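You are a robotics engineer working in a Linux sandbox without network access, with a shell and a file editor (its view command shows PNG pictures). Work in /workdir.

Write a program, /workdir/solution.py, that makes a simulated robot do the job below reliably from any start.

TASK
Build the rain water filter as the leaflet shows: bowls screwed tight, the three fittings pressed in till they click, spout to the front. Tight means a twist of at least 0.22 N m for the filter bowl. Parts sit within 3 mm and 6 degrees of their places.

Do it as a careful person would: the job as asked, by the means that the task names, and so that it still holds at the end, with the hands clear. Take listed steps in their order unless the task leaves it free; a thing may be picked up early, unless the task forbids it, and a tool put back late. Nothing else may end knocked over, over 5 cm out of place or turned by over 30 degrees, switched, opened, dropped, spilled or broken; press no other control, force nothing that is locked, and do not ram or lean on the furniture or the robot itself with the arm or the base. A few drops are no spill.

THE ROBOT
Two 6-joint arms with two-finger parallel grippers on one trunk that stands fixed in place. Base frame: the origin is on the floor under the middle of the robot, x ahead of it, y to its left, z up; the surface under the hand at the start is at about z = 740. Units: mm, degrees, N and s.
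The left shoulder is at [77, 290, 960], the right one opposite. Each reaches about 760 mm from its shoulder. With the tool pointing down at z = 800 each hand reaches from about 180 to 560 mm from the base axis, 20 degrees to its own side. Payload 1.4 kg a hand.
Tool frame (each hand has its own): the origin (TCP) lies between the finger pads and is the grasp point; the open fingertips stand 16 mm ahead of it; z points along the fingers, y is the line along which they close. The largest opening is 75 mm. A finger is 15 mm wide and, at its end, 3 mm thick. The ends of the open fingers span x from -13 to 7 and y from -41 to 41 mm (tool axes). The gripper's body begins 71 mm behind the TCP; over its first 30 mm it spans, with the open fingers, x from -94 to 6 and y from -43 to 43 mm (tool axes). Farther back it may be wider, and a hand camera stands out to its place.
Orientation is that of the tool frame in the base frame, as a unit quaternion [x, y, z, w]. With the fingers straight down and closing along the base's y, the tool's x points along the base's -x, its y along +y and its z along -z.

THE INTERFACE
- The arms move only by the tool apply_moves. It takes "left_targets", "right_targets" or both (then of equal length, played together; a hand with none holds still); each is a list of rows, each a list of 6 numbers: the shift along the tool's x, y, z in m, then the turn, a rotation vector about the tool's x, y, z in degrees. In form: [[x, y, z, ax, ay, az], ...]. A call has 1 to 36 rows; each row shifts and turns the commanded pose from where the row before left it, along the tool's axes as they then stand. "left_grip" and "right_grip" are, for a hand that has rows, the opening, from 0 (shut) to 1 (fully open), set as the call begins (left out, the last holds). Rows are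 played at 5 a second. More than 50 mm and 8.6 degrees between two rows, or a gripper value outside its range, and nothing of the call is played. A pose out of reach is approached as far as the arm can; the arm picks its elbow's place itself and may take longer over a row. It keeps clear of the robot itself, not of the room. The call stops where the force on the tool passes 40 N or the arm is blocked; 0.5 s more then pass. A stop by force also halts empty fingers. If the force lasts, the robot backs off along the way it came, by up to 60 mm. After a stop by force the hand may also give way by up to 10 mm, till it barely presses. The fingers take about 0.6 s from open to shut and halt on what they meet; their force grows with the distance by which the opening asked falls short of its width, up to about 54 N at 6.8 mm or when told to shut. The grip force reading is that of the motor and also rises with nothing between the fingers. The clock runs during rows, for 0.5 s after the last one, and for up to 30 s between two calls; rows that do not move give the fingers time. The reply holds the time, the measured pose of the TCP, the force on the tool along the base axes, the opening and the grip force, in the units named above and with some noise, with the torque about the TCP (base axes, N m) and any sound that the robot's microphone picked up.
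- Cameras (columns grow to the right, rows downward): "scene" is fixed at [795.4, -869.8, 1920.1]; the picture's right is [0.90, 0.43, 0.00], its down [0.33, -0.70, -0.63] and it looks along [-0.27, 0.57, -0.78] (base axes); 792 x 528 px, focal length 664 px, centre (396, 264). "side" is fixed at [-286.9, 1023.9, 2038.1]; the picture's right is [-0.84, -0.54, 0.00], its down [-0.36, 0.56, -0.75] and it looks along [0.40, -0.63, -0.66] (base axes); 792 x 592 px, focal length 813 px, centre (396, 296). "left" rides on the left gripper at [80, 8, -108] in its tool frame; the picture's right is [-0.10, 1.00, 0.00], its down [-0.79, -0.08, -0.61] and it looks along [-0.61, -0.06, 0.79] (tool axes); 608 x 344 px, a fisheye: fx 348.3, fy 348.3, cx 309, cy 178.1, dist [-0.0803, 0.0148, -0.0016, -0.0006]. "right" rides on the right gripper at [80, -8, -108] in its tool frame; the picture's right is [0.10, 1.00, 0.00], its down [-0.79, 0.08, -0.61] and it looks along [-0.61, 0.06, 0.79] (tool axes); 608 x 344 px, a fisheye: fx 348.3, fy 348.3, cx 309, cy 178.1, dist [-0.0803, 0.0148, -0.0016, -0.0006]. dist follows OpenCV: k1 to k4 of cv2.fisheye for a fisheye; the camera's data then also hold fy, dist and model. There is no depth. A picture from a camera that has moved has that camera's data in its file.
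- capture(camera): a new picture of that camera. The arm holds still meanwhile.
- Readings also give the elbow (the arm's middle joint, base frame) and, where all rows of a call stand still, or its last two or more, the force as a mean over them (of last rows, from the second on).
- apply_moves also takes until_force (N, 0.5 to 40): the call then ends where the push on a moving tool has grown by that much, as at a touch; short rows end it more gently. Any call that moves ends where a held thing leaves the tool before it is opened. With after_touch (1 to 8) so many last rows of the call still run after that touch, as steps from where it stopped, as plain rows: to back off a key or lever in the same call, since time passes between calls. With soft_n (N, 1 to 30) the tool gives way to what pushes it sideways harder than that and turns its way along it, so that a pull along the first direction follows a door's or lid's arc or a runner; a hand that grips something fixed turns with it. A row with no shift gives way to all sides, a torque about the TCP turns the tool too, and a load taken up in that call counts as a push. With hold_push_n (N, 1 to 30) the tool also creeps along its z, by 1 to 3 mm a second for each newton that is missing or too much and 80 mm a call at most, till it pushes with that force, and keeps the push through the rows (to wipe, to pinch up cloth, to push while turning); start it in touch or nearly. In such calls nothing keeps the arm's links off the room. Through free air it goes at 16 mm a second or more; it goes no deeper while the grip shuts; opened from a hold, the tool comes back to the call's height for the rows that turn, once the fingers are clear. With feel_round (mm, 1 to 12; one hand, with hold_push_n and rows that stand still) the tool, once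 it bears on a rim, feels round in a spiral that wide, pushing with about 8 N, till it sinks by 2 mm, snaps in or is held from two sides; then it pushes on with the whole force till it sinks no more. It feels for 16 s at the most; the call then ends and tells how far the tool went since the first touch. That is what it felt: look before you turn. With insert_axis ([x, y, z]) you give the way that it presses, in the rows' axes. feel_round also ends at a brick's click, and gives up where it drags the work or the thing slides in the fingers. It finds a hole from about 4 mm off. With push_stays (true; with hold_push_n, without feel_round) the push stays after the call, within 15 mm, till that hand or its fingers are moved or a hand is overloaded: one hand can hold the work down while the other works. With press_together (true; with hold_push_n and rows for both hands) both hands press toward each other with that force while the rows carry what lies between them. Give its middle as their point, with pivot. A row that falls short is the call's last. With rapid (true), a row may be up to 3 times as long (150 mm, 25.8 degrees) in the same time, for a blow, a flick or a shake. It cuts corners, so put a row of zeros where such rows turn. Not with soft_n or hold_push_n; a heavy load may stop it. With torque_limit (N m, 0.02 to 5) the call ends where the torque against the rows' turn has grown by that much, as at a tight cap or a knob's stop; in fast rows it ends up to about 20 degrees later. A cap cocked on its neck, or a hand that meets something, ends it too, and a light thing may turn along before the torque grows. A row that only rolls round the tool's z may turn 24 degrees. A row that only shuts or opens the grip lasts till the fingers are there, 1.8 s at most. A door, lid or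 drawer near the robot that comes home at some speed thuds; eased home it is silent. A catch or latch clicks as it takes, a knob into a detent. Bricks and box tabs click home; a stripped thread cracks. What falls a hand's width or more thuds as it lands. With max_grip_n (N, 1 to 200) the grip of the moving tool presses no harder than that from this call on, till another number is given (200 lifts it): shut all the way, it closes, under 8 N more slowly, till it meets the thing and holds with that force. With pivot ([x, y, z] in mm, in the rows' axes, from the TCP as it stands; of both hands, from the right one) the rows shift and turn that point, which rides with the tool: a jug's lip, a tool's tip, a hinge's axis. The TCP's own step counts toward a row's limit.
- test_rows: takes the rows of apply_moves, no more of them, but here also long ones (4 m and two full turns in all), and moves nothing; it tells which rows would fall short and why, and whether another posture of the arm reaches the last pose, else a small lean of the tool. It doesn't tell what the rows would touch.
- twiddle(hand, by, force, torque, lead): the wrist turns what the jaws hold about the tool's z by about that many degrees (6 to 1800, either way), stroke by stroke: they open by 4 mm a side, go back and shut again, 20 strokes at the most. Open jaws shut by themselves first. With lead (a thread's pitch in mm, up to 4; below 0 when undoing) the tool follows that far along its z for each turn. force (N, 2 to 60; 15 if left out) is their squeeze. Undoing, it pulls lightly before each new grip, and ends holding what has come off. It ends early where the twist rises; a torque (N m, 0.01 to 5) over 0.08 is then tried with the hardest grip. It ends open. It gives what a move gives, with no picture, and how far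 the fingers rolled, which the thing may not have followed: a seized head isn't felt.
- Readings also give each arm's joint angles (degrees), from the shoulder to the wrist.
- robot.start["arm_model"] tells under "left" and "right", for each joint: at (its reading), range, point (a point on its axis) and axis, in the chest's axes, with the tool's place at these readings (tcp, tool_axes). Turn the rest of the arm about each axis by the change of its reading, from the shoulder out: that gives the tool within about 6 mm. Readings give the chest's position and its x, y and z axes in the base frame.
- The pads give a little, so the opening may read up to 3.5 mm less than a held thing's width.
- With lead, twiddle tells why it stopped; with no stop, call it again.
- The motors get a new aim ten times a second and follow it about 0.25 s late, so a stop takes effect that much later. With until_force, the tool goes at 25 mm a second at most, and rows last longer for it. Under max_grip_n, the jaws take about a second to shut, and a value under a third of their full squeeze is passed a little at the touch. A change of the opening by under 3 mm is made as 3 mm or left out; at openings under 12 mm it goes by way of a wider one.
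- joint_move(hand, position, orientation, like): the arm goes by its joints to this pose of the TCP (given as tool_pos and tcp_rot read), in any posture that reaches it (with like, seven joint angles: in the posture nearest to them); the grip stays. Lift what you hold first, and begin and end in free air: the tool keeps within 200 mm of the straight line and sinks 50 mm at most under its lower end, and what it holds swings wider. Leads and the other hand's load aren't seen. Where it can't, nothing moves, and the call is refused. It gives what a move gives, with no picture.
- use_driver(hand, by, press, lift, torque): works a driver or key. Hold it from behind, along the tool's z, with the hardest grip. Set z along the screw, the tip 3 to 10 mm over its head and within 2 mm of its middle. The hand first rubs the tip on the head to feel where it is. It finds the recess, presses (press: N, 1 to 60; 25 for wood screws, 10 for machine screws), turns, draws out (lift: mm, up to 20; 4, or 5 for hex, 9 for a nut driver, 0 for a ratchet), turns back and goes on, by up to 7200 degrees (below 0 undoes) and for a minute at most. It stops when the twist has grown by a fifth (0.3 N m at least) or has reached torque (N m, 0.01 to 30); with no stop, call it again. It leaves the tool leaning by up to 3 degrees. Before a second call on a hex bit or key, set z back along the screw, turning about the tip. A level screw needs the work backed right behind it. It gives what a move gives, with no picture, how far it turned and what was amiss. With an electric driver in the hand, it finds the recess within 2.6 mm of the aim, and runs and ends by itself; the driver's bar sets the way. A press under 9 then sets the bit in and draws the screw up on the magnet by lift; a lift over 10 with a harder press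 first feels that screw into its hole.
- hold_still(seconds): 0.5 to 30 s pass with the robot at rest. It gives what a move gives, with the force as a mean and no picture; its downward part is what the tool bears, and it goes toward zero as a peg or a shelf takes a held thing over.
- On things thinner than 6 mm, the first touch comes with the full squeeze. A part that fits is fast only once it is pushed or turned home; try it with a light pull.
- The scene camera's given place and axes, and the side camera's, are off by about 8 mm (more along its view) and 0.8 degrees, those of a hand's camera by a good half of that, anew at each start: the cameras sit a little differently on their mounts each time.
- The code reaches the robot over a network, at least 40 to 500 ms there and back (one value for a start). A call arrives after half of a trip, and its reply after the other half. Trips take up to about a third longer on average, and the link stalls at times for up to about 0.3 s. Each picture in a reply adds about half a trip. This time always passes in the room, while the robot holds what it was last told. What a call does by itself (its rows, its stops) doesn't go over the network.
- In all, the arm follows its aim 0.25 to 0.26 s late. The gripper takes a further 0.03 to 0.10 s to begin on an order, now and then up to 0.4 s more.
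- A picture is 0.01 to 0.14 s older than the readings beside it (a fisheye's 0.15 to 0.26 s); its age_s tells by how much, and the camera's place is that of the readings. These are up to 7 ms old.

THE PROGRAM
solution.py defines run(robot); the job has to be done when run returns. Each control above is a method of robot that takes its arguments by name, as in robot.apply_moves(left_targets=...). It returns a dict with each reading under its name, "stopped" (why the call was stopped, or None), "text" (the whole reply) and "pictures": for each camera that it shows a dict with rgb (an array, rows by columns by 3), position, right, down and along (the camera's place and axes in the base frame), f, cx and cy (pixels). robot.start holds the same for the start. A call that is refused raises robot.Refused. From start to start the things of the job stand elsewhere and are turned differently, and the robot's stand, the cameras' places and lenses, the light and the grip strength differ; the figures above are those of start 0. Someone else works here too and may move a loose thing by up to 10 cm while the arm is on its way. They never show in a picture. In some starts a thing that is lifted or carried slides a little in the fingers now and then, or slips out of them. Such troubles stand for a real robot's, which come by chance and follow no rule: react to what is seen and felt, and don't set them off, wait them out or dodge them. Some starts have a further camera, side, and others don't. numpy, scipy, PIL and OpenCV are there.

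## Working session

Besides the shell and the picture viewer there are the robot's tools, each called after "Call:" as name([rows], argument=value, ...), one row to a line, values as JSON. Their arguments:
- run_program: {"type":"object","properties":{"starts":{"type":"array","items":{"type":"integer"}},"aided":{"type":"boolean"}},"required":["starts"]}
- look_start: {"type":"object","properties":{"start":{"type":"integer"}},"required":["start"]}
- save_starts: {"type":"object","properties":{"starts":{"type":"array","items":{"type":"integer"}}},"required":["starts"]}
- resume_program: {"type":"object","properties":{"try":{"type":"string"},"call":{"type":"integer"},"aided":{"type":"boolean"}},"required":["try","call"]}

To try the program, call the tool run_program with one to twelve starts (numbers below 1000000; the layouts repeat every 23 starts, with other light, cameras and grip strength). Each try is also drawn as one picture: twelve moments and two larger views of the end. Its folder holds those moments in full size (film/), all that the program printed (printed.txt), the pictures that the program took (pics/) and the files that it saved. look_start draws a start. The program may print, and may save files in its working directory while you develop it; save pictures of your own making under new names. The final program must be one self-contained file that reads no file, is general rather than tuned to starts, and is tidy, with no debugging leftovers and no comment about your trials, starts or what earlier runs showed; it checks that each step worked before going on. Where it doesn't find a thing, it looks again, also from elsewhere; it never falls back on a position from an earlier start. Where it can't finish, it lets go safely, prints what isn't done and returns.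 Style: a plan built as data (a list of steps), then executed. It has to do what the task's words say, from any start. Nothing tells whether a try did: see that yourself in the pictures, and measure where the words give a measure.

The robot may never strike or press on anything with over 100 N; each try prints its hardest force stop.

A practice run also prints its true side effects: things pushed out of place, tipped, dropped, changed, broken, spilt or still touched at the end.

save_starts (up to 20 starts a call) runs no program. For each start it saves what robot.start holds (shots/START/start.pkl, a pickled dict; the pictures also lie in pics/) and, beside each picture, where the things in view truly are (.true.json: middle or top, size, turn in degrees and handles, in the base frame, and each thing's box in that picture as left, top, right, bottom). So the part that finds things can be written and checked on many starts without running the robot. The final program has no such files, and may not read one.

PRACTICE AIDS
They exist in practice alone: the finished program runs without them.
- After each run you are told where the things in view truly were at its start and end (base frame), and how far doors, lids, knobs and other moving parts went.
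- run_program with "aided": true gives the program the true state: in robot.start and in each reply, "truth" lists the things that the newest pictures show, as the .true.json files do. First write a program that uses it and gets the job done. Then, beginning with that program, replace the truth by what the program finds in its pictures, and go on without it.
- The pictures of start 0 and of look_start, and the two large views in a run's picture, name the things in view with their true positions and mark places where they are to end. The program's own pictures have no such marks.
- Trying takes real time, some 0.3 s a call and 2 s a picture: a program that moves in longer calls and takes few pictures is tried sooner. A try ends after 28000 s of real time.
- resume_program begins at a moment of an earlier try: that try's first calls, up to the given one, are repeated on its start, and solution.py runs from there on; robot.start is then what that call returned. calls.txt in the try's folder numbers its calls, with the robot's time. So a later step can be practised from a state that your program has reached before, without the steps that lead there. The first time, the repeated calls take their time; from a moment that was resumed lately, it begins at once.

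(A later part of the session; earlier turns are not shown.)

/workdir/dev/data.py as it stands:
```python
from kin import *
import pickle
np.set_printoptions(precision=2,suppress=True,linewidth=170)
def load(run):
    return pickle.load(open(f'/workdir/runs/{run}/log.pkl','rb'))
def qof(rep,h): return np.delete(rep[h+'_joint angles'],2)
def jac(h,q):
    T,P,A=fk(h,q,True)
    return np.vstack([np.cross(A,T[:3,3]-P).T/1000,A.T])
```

View /workdir/v/a.png

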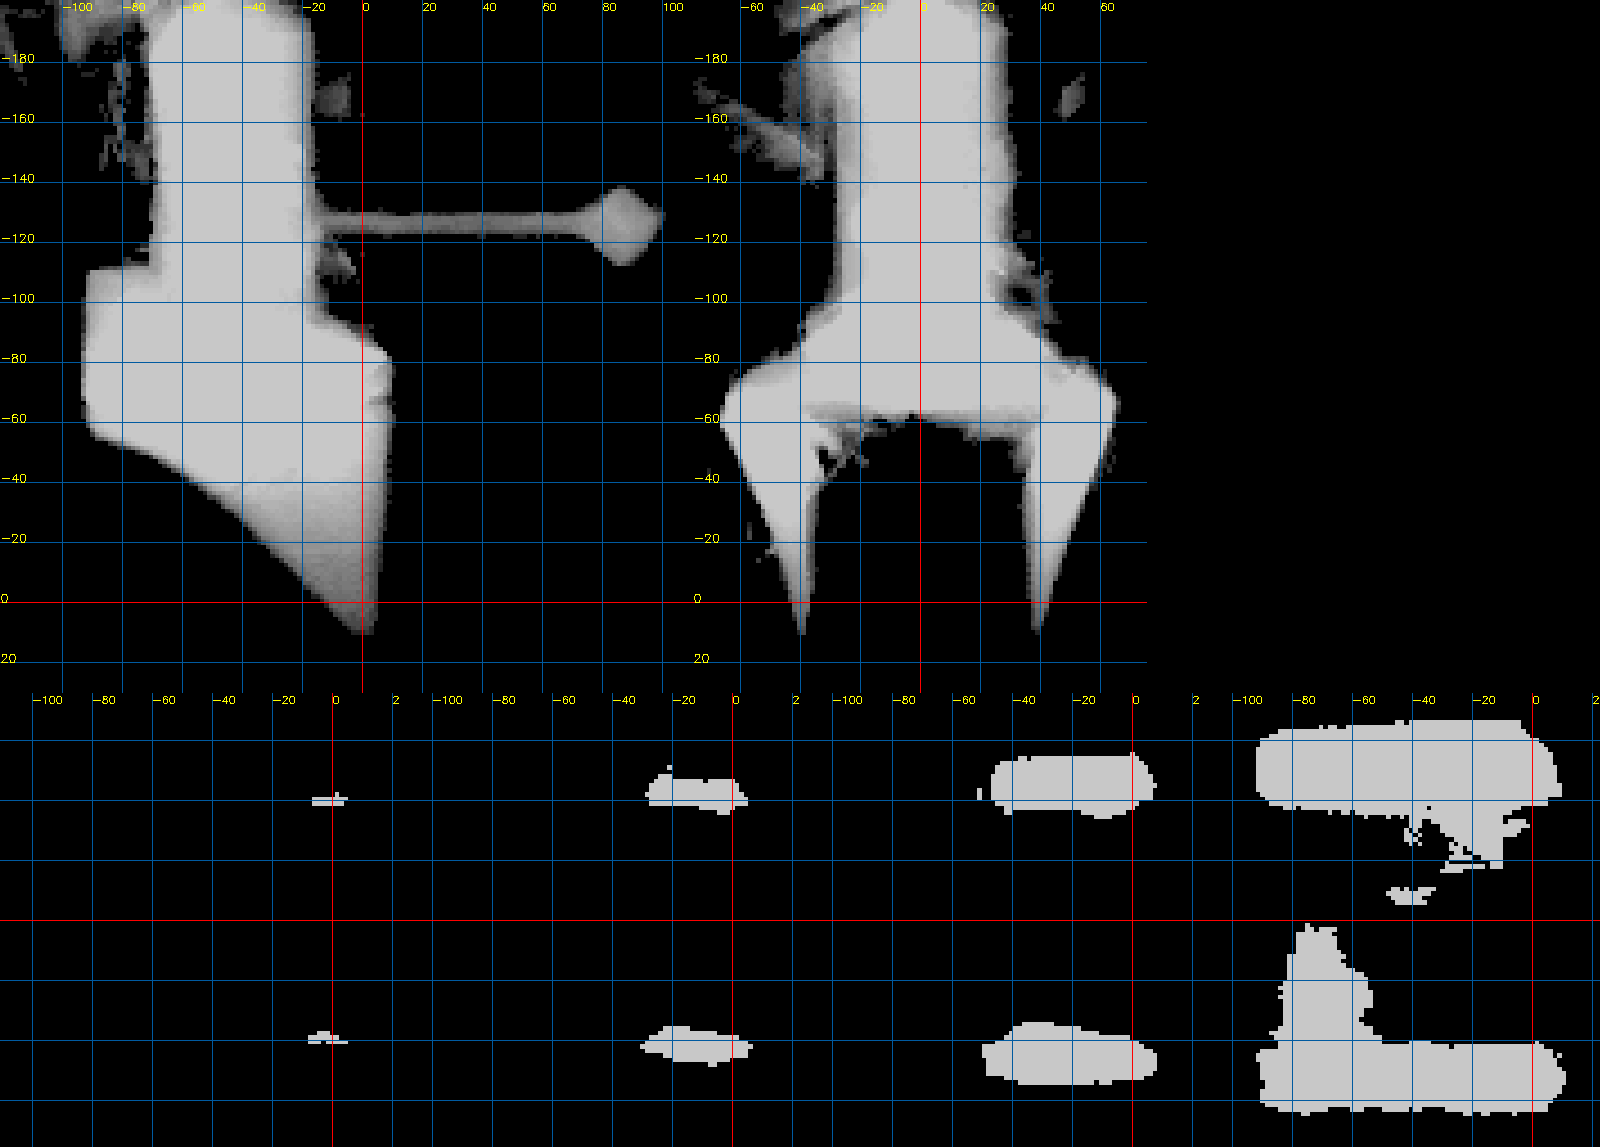

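```bash
cd /workdir; ls; ls dev runs; wc -l dev/*.py; cat dev/kin.py dev/exp_base.py
```

```text
dev
pics
runs
shots
solution.py
start0
v
dev:
V.npy
carve.py
carve2.py
data.py
e1.py
e2.py
e3.py
err1.py
err2.py
err3.py
exp_base.py
fit1.py
fit2.py
fit3.py
fit_005_start13.pkl
fit_005_start14.pkl
fit_005_start2.pkl
fit_006_start14.pkl
kin.py
mont.py
poses_005_start13.pkl
poses_005_start14.pkl
poses_005_start2.pkl
poses_006_start14.pkl
t1.py
truth.py
views.pkl
vis.py
zoom.py

runs:
002_start1
004_start0
005_start13
005_start14
005_start2
006_start14
   19 dev/carve.py
   25 dev/carve2.py
    9 dev/data.py
   24 dev/e1.py
   35 dev/e2.py
   61 dev/e3.py
   36 dev/err1.py
   30 dev/err2.py
   41 dev/err3.py
   75 dev/exp_base.py
  100 dev/fit1.py
   97 dev/fit2.py
   17 dev/fit3.py
  101 dev/kin.py
   13 dev/mont.py
   13 dev/t1.py
   13 dev/truth.py
  147 dev/vis.py
   12 dev/zoom.py
  868 total
import math
import numpy as np
import cv2
from scipy.spatial.transform import Rotation as Ro

SIDE = {'left': 1.0, 'right': -1.0}
CHEST_Z = 960.0
Q_LO = np.array([-148, -88, 2, -88, 2, -118.0])
Q_HI = np.array([173, 118, 175, 88, 178, 118.0])


def rot(axis, deg):
    a = np.asarray(axis, float)
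    return cv2.Rodrigues(a / np.linalg.norm(a) * math.radians(deg))[0]


def rx(d):
    c, s = math.cos(math.radians(d)), math.sin(math.radians(d))
    return np.array([[1, 0, 0], [0, c, -s], [0, s, c]])


def ry(d):
    c, s = math.cos(math.radians(d)), math.sin(math.radians(d))
    return np.array([[c, 0, s], [0, 1, 0], [-s, 0, c]])


def rz(d):
    c, s = math.cos(math.radians(d)), math.sin(math.radians(d))
    return np.array([[c, -s, 0], [s, c, 0], [0, 0, 1]])


def pose(R=None, p=(0, 0, 0)):
    T = np.eye(4)
    if R is not None:
        T[:3, :3] = R
    T[:3, 3] = p
    return T


def inv(T):
    return pose(T[:3, :3].T, -T[:3, :3].T @ T[:3, 3])


def rotvec(R):
    return Ro.from_matrix(R).as_rotvec(degrees=True)


DOWN = np.diag([-1.0, 1.0, -1.0])


def fk(hand, q, frames=False):
    s = SIDE[hand]
    R1 = rz(-s * q[0])
    base = np.array([60, 300 * s, CHEST_Z])
    sh = base + R1 @ [20, 0, 0]
    R2 = R1 @ ry(q[1])
    el = sh + R2 @ [0, 0, 264]
    R3 = R2 @ ry(q[2] - 90)
    wr = el + R3 @ [245, 0, 60]
    R4 = R3 @ ry(q[3] - 90)
    w = wr + R4 @ [0, 0, -74]
    R5 = R4 @ rx(s * (q[4] - 90))
    R6 = R5 @ rz(s * q[5])
    T = pose(R6 @ DOWN, w + R6 @ [-44, 0, -166.3])
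    if frames:
        pts = np.array([base, sh, el, wr, w, w])
        axes = np.array([[0, 0, -s], R1[:, 1], R1[:, 1], R1[:, 1], s * R4[:, 0], s * R5[:, 2]])
        return T, pts, axes
    return T


def ik(hand, T):
    s = SIDE[hand]
    R6 = T[:3, :3] @ DOWN
    w = T[:3, 3] - R6 @ [-44, 0, -166.3] - [60, 300 * s, CHEST_Z]
    az = math.degrees(math.atan2(w[1], w[0]))
    M = rz(-az) @ R6
    b = math.degrees(math.asin(max(-1, min(1, -M[1, 2]))))
    a = math.degrees(math.atan2(M[0, 2], M[2, 2]))
    c = math.degrees(math.atan2(M[1, 0], M[1, 1]))
    r = math.hypot(w[0], w[1]) - 20 + 74 * math.sin(math.radians(a))
    z = w[2] + 74 * math.cos(math.radians(a))
    l1, l2 = 264.0, math.hypot(245, 60)
    d = math.hypot(r, z)
    if d > l1 + l2 or d < 30:
        return None
    bend = math.degrees(math.acos((d * d - l1 * l1 - l2 * l2) / (2 * l1 * l2)))
    q2 = math.degrees(math.atan2(r, z) - math.atan2(l2 * math.sin(math.radians(bend)), l1 + l2 * math.cos(math.radians(bend))))
    q3 = bend + math.degrees(math.atan2(60, 245))
    q4 = a + 180 - q2 - q3
    return np.array([-s * az, q2, q3, (q4 + 180) % 360 - 180, 90 + s * b, s * c])


def margin(q):
    if q is None:
        return -99.0
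    return float(min(np.min(q - Q_LO), np.min(Q_HI - q), q[2] - 25))


def tool(p, az, tilt, roll=0.0):
    return pose(rz(az) @ ry(-tilt) @ rz(roll) @ DOWN, p)

import pickle, time
_out = open('out.txt', 'w')
_print = print
def print(*a): _print(*a, file=_out, flush=True)
np.set_printoptions(precision=1, suppress=True, linewidth=170)
LOG = []

class Bot:
    def __init__(s, robot):
        s.r = robot
        s.last = robot.start
        s.cmd = {h: s.read(h) for h in SIDE}
        s.n = 0
    def read(s, h):
        return pose(Ro.from_quat(s.last[h + '_tcp_rot']).as_matrix(), s.last[h + '_tool_pos'])
    def q(s, h):
        return np.delete(s.last[h + '_joint angles'], 2)
    def note(s, kind, rep):
        if 'time' in rep: s.last = rep
        LOG.append((kind, {k: v for k, v in rep.items()}, {h: s.cmd[h].copy() for h in SIDE}))
    def rows(s, h, Ts):
        out = []; c = s.cmd[h]
        for T in Ts:
            d = inv(c) @ T
            out.append([float(x) for x in d[:3, 3] / 1000] + [float(x) for x in rotvec(d[:3, :3])])
            c = T
        return out
    def play(s, h, Ts, grip=None, show=True, **kw):
        for i in range(0, len(Ts), 36):
            part = Ts[i:i + 36]
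            a = {h + '_targets': s.rows(h, part)}
            if grip is not None: a[h + '_grip'] = grip
            rep = s.r.apply_moves(**a, **kw)
            s.cmd[h] = part[-1]
            s.note('move', rep)
            if rep['stopped']:
                print('STOPPED', rep['stopped']); s.cmd[h] = s.read(h); break
        if show: s.show(h)
        return rep
    def show(s, h):
        m = s.read(h); c = s.cmd[h]; qc = ik(h, c)
        print('t %.1f' % s.last['time'], h, m[:3, 3], 'err', m[:3, 3] - c[:3, 3], rotvec(m[:3, :3] @ c[:3, :3].T), 'dq', None if qc is None else s.q(h) - qc, 'F', s.last[h + '_contact_force'], 'T', s.last[h+'_torque'], 'o', s.last[h + '_opening'], s.last[h + '_finger_force'])
    def line(s, h, T, step=25, dstep=6, **kw):
        c = s.cmd[h]; rv = rotvec(T[:3, :3] @ c[:3, :3].T)
        n = max(1, int(math.ceil(max(np.linalg.norm(T[:3, 3] - c[:3, 3]) / step, np.linalg.norm(rv) / dstep))))
        Ts = [pose(Ro.from_rotvec(rv * k / n, degrees=True).as_matrix() @ c[:3, :3], c[:3, 3] + (T[:3, 3] - c[:3, 3]) * k / n) for k in range(1, n + 1)]
        return s.play(h, Ts, **kw)
    def jmove(s, h, T, **kw):
        q0 = ik(h, s.cmd[h]); q1 = ik(h, T)
        assert margin(q1) > 0, (q1, T)
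        if q0 is None: q0 = s.q(h)
        n = 1
        while True:
            Ts = [fk(h, q0 + (q1 - q0) * k / n) for k in range(1, n + 1)]
            r = np.array(s.rows(h, Ts))
            if np.linalg.norm(r[:, :3], axis=1).max() < .035 and np.linalg.norm(r[:, 3:], axis=1).max() < 7.5: break
            n += 1
        return s.play(h, Ts + [Ts[-1]], **kw)
    def snap(s, cam):
        t = time.time()
        rep = s.r.capture(camera=cam)
        s.note('snap ' + cam, rep)
        return rep['pictures'][cam]
    def save(s):
        pickle.dump((s.r.start, LOG), open('log.pkl', 'wb'))

def radial(h, p, tilt, roll=0.0, daz=0.0):
    return tool(p, math.degrees(math.atan2(p[1] - 300 * SIDE[h], p[0] - 60)) + daz, tilt, roll)

def view(h, target, az, elev, dist):
    """tool pose whose camera looks at target from azimuth az (looking direction), elev degrees down"""
    R = tool((0, 0, 0), az, 90 - elev - 37.6)[:3, :3]
    along = R @ np.array([-0.61, -0.06 * SIDE[h], 0.79])
    return pose(R, np.array(target) - along * dist - R @ [80, 8 * SIDE[h], -108])
```

```bash
cd /workdir; cat dev/vis.py dev/fit1.py
```

```text
from kin import *
from scipy.spatial import ConvexHull


class Lens:
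    def __init__(self, pic):
        self.h, self.w = pic['rgb'].shape[:2]
        self.f = np.array([pic['f'], pic.get('fy', pic['f'])])
        self.c = np.array([pic['cx'], pic['cy']]) - 0.5
        self.k = np.asarray(pic['dist'], float) if pic.get('model') == 'fisheye' else None
        if self.k is not None:
            self.angles = np.linspace(0, 1.35, 400)
            self.bent = self.bend(self.angles)

    def bend(self, t):
        u = t * t
        k = self.k
        return t * (1 + u * (k[0] + u * (k[1] + u * (k[2] + u * k[3]))))

    def project(self, X):
        if self.k is None:
            return X[..., :2] / np.maximum(X[..., 2:], 1e-6) * self.f + self.c
        r = np.maximum(np.hypot(X[..., 0], X[..., 1]), 1e-9)
        t = np.arctan2(r, X[..., 2])
        d = self.bend(np.minimum(t, 1.35)) + np.maximum(t - 1.35, 0)
        return X[..., :2] * (d / r)[..., None] * self.f + self.c

    def rays(self, uv):
        m = (np.asarray(uv, float) - self.c) / self.f
        d = np.maximum(np.hypot(m[..., 0], m[..., 1]), 1e-9)
        t = np.arctan(d) if self.k is None else np.interp(d, self.bent, self.angles)
        return np.concatenate([m * (np.sin(t) / d)[..., None], np.cos(t)[..., None]], -1)


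def apply(T, X):
    return np.asarray(X, float) @ T[:3, :3].T + T[:3, 3]


def stated(pic):
    u, _, v = np.linalg.svd(np.array([pic['right'], pic['down'], pic['along']]).T)
    return pose(u @ v, pic['position'])


def twist(x):
    return pose(cv2.Rodrigues(np.radians(np.asarray(x[3:6], float)))[0], x[:3])


class Solid:
    """A convex piece of a thing, with its colour."""

    def __init__(self, colour, points):
        self.colour = colour
        self.points = np.asarray(points, float)
        hull = ConvexHull(self.points)
        _, first, face = np.unique(np.round(hull.equations, 3) + 0.0, axis=0, return_index=True, return_inverse=True)
        face = face.ravel()
        self.normals, self.offsets = hull.equations[first, :3], hull.equations[first, 3]
        edges = [(*np.delete(tri, k), face[i], face[j])
                 for i, tri in enumerate(hull.simplices) for k, j in enumerate(hull.neighbors[i])
                 if face[i] < face[j]]
        self.edges = np.array(edges)
        self.middle = self.points.mean(0)
        self.radius = np.linalg.norm(self.points - self.middle, axis=1).max()

    def hit(self, eye, rays):
        """Distance along each ray to the piece; infinite where the ray misses it."""
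        out = np.full(len(rays), np.inf)
        to = self.middle - eye
        near = np.nonzero(to @ to - (rays @ to) ** 2 < self.radius ** 2)[0]
        if len(near):
            slope = rays[near] @ self.normals.T
            t = -(self.normals @ eye + self.offsets) / np.where(np.abs(slope) < 1e-9, 1e-9, slope)
            enter = np.where(slope < 0, t, 0).max(1)
            leave = np.where(slope >= 0, t, np.inf).min(1)
            out[near] = np.where(enter < leave, enter, np.inf)
        return out

    def outline(self, eye, spacing):
        """Points and directions along the piece's silhouette as seen from the eye."""
        facing = self.normals @ eye + self.offsets > 0
        e = self.edges[facing[self.edges[:, 2]] != facing[self.edges[:, 3]]]
        if not len(e):
            return np.zeros((0, 3)), np.zeros((0, 3))
        a, d = self.points[e[:, 0]], self.points[e[:, 1]] - self.points[e[:, 0]]
        length = np.linalg.norm(d, axis=1)
        ends = np.cumsum(length)
        s = np.arange(spacing / 2, ends[-1], spacing)
        k = np.searchsorted(ends, s)
        P = a[k] + d[k] * (1 - (ends[k] - s) / length[k])[:, None]
        out = np.cross(d[k], P - eye)
        out /= np.linalg.norm(out, axis=1)[:, None] + 1e-9
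        return P, out * np.sign(np.sum(out * (P - self.middle), 1))[:, None]


def prism(colour, r, z0, z1, n=28, top=None, at=(0, 0), turn=0.0):
    a = np.radians(np.arange(n) * 360 / n + turn)
    ring = np.c_[np.cos(a), np.sin(a)] * (1 if n < 12 else 1 + (math.pi / n) ** 2 / 3)
    return Solid(colour, [[*(p * rr + at), z] for rr, z in ((r, z0), (r if top is None else top, z1)) for p in ring])


def box(colour, xs, ys, zs):
    return Solid(colour, [[x, y, z] for x in xs for y in ys for z in zs])


def first_hit(scene, rays):
    """For rays from the camera and a scene of (solids, pose in the camera): the nearest piece and its distance."""
    pieces, dist = [], [np.full(len(rays), 1e8)]
    for solids, T in scene:
        eye, local = inv(T)[:3, 3], rays @ T[:3, :3]
        for s in solids:
            pieces.append(s)
            dist.append(s.hit(eye, local))
    dist = np.array(dist)
    return [None] + pieces, dist.argmin(0), dist.min(0)


def contour(lens, solids, T, others=(), spacing=3.0, gap=2.0):
    """The visible colour borders of a thing at pose T in the camera: points (own frame), picture normals, piece."""
    eye = inv(T)[:3, 3]
    P, O, K = [np.zeros((0, 3))], [np.zeros((0, 3))], [np.zeros(0, int)]
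    for k, s in enumerate(solids):
        if s.colour:
            p, o = s.outline(eye, spacing * np.linalg.norm(s.middle - eye) / lens.f[0])
            P.append(p), O.append(o), K.append(np.full(len(p), k))
    P, O, K = np.vstack(P), np.vstack(O), np.concatenate(K)
    X = apply(T, P)
    uv = lens.project(X)
    along = lens.project(X + np.cross(O @ T[:3, :3].T, X / np.linalg.norm(X, axis=1)[:, None]) * 0.1) - uv
    n = np.c_[along[:, 1], -along[:, 0]]
    n /= np.linalg.norm(n, axis=1)[:, None] + 1e-12
    n *= np.sign(np.sum(n * (lens.project(apply(T, P + 0.1 * O)) - uv), 1))[:, None]
    keep = np.nonzero((uv > 4).all(1) & (uv < (lens.w - 5, lens.h - 5)).all(1))[0]
    P, K, uv, n = P[keep], K[keep], uv[keep], n[keep]
    pieces, which, _ = first_hit([(solids, T), *others], lens.rays(np.vstack([uv - 0.5 * n, uv - gap * n, uv + gap * n, uv + 0.5 * n])))
    colours = np.array([p.colour if p else 'table' for p in pieces])
    which = which.reshape(4, -1)
    own = colours[K + 1]
    keep = (which[0] == K + 1) & (colours[which[1]] == own) & (colours[which[2]] != own) & (colours[which[2]] == colours[which[3]])
    return P[keep], n[keep], K[keep], colours[which[2]][keep]


def sample(image, uv):
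    return cv2.remap(image, uv[..., 0].astype(np.float32), uv[..., 1].astype(np.float32), cv2.INTER_LINEAR, borderMode=cv2.BORDER_REPLICATE)


def step(x, a, b):
    return np.clip((x - a) / (b - a), 0, 1).astype(np.float32)
from data import *
from vis import *
from PIL import Image
from scipy.optimize import least_squares
import sys
class Shot:
    def __init__(s,pic,mask):
        s.lens=Lens(pic);s.T0=stated(pic);s.T=s.T0.copy();s.rgb=pic['rgb'];s.mask=mask
        im=cv2.GaussianBlur(pic['rgb'].astype('f4'),(0,0),0.7)
        mx,mn=im.max(2),im.min(2)
        t=np.median(im[(~mask)&(mx-mn<.35*mx)&(im[...,0]>im[...,2])][::7],0)
        s.im=im*(np.array([.62,.57,.5])/t).astype('f4')
        s.raw=(pic['rgb']*(np.array([.62,.57,.5])/t)).astype('f4')
        r,g,b=np.moveaxis(s.im,2,0)
        blue=step((b-r)/(b+r+.02),.22,.42)
        s.maps={'blue':blue,'grey':(1-blue)*step(g,.15,.3),'orange':step((r-b)/(r+b),.3,.6),'black':step(b,.3,.18),'white':step(r,.3,.55),'hole':step(g,.33,.2),'red':step((r-g)/(r+g),.3,.45)}
def measure(sh,colour,uv,n,R,gamma=1.0):
    s=np.arange(-R-4,R+4.01,.5)
    t=np.c_[-n[:,1],n[:,0]]
    pts=uv[:,None]+s[None,:,None]*n[:,None]
    m=sample(sh.maps[colour],pts)
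    bad=sample(sh.mask.astype('f4'),pts)>0
    c=np.cumsum(m,1)
    resp=(2*c[:,5:-5]-c[:,:-10]-c[:,10:])/5
    cb=np.cumsum(bad,1);resp[(cb[:,10:]-cb[:,:-10])>0]=0
    ss=s[5:-5]+.25
    k=np.argmax(resp*(1-.4*(ss/(R+1))**2),1);off=ss[k];q=resp[np.arange(len(k)),k]
    for it in range(2):
        s2=np.arange(-3,3.01,.5)
        pts=(uv+off[:,None]*n)[:,None]+s2[None,:,None]*n[:,None]
        p=sum(sample(sh.raw,pts+a*t[:,None]) for a in(-1,0,1))/3
        p=np.maximum(p,0)**gamma
        ci,co=p[:,:2].mean(1),p[:,-2:].mean(1);d=ci-co
        al=np.einsum('nsk,nk->ns',p-co[:,None],d)/(np.sum(d*d,1)+1e-6)[:,None]
        off=off+np.clip(al[:,2:-2].sum(1)*.5-2.25,-1.5,1.5)
    return off,(q>.4)&(abs(off)<R+1)
names='hx hy top bev base yA yB yC pr pz hr hz yo yk yw sw s0 s1'.split()
G0=np.array([42,215,33,3,2,197,150,-178,11,46,5,43,-77.5,17.5,112.5,6.5,9.5,26.5])
def manifold(G):
    hx,hy,top,bev,base,yA,yB,yC,pr,pz,hr,hz,yo,yk,yw,sw,s0,s1=G
    body=Solid('blue',[[sx*(hx-a),sy*(hy-b),z] for sx in(1,-1) for sy in(1,-1) for a,b,z in((0,bev,base),(bev,0,base),(0,bev,top-bev),(bev,0,top-bev),(bev,bev,top))])
    S=[body]+[prism('grey',pr,top-1,pz,at=(0,y)) for y in(yA,yB,yC)]+[prism('hole',hr,pz,pz+.05,at=(0,y),n=16) for y in(yA,yB,yC)]
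    S+=[box(c,(-hx-.05,-hx),(y-sw,y+sw),(s0,s1)) for c,y in(('orange',yo),('black',yk),('white',yw))]
    S+=[prism('blue',23,top-1,top+14,at=(0,y)) for y in(85,-10,-105)]
    return S
def shots(run,h):
    st,L=load(run)
    out=[];pics=[(r['pictures'][h],qof(L[i-1][1],h),ik(h,c[h])) for i,(k,r,c) in enumerate(L) if k=='snap '+h]
    med=np.percentile(np.array([p[0]['rgb'].max(2) for p in pics]),80,axis=0)
    mask=cv2.dilate((med<95).astype('u1'),np.ones((7,7)))>0
    for p,q,qc in pics:
        s=Shot(p,mask);s.q=q;s.qc=qc;s.hand=h;out.append(s)
    return st,out
def coarse(sh,S,M):
    best=None
    hh,ww=86,152
    uv=np.dstack(np.meshgrid(np.arange(-25,ww+25)*4+1.5,np.arange(-25,hh+25)*4+1.5)).reshape(-1,2)
    obs=cv2.resize((2*sh.maps['blue']-1)*(~sh.mask),(ww,hh),interpolation=cv2.INTER_AREA).astype('f4')
    for roll in(-6,-3,0,3,6):
        T=sh.T@pose(rz(roll))
        m=np.isfinite(S[0].hit((inv(M)@T)[:3,3],sh.lens.rays(uv)@(inv(M)@T)[:3,:3].T)).reshape(hh+50,ww+50).astype('f4')
        c=cv2.matchTemplate(m,obs,cv2.TM_CCORR)
        j,i=np.unravel_index(c.argmax(),c.shape)
        if best is None or c.max()>best[0]: best=(c.max(),T,(i-25)*4,(j-25)*4)
    _,T,du,dv=best
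    sh.T=T@pose(ry(math.degrees(du/348))@rx(-math.degrees(dv/348)))
def observe(sh,S,M,R,gamma=1.0):
    T=inv(sh.T)@M
    P,n,K,_=contour(sh.lens,S,T,spacing=4)
    uv=sh.lens.project(apply(T,P));off=np.zeros(len(P));ok=np.zeros(len(P),bool)
    for k in set(K):
        if k>9: continue
        i=K==k;off[i],ok[i]=measure(sh,S[k].colour,uv[i],n[i],R if k==0 else min(R,8),gamma)
    return P[ok],n[ok],(uv+off[:,None]*n)[ok],K[ok]
def refine(sh,S,M,Rs=(25,15,10,6,3,2)):
    for R in Rs:
        P,n,uv,K=observe(sh,S,M,R)
        if len(P)<20: sh.n=0;return
        W=apply(M,P);T=sh.T
        f=lambda x:np.r_[np.sum((sh.lens.project(apply(inv(T@twist(x)),W))-uv)*n,1),x[:3]*.02*R,x[3:]*.02]
        r=least_squares(f,np.zeros(6),loss='cauchy',f_scale=R/4)
        sh.T=T@twist(r.x)
    sh.n=np.sum(abs(r.fun[:-6])<1);sh.res=np.median(abs(r.fun[:-6]));sh.nk=len(set(K[abs(r.fun[:-6])<1]))
def draw(sh,things,scale=1):
    im=cv2.resize(sh.rgb,None,fx=scale,fy=scale,interpolation=cv2.INTER_CUBIC)
    for S,M in things:
        T=inv(sh.T)@M
        P,n,K,_=contour(sh.lens,S,T,spacing=3)
        for u,v in (sh.lens.project(apply(T,P))+.5)*scale-.5: cv2.circle(im,(int(round(u)),int(round(v))),0 if scale<2 else 1,(255,255,0),-1)
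    return im
def tile(ims,cols,out='/workdir/v/a.png'):
    ims=list(ims)+[0*ims[0]]*(-len(ims)%cols)
    Image.fromarray(np.vstack([np.hstack(ims[i:i+cols]) for i in range(0,len(ims),cols)])).save(out)
if __name__=='__main__':
    S=manifold(G0);M=pose(None,(490,-85,740))
    st,sh=shots('005_start13','right')
    for s in sh:
        coarse(s,S,M);refine(s,S,M);d=inv(s.T0)@s.T
        print(s.n,s.nk,round(s.res,2),s.T[:3,3]-s.T0[:3,3],rotvec(d[:3,:3]))
    tile([draw(s,[(S,M)]) for s in sh[:9]],3)
```

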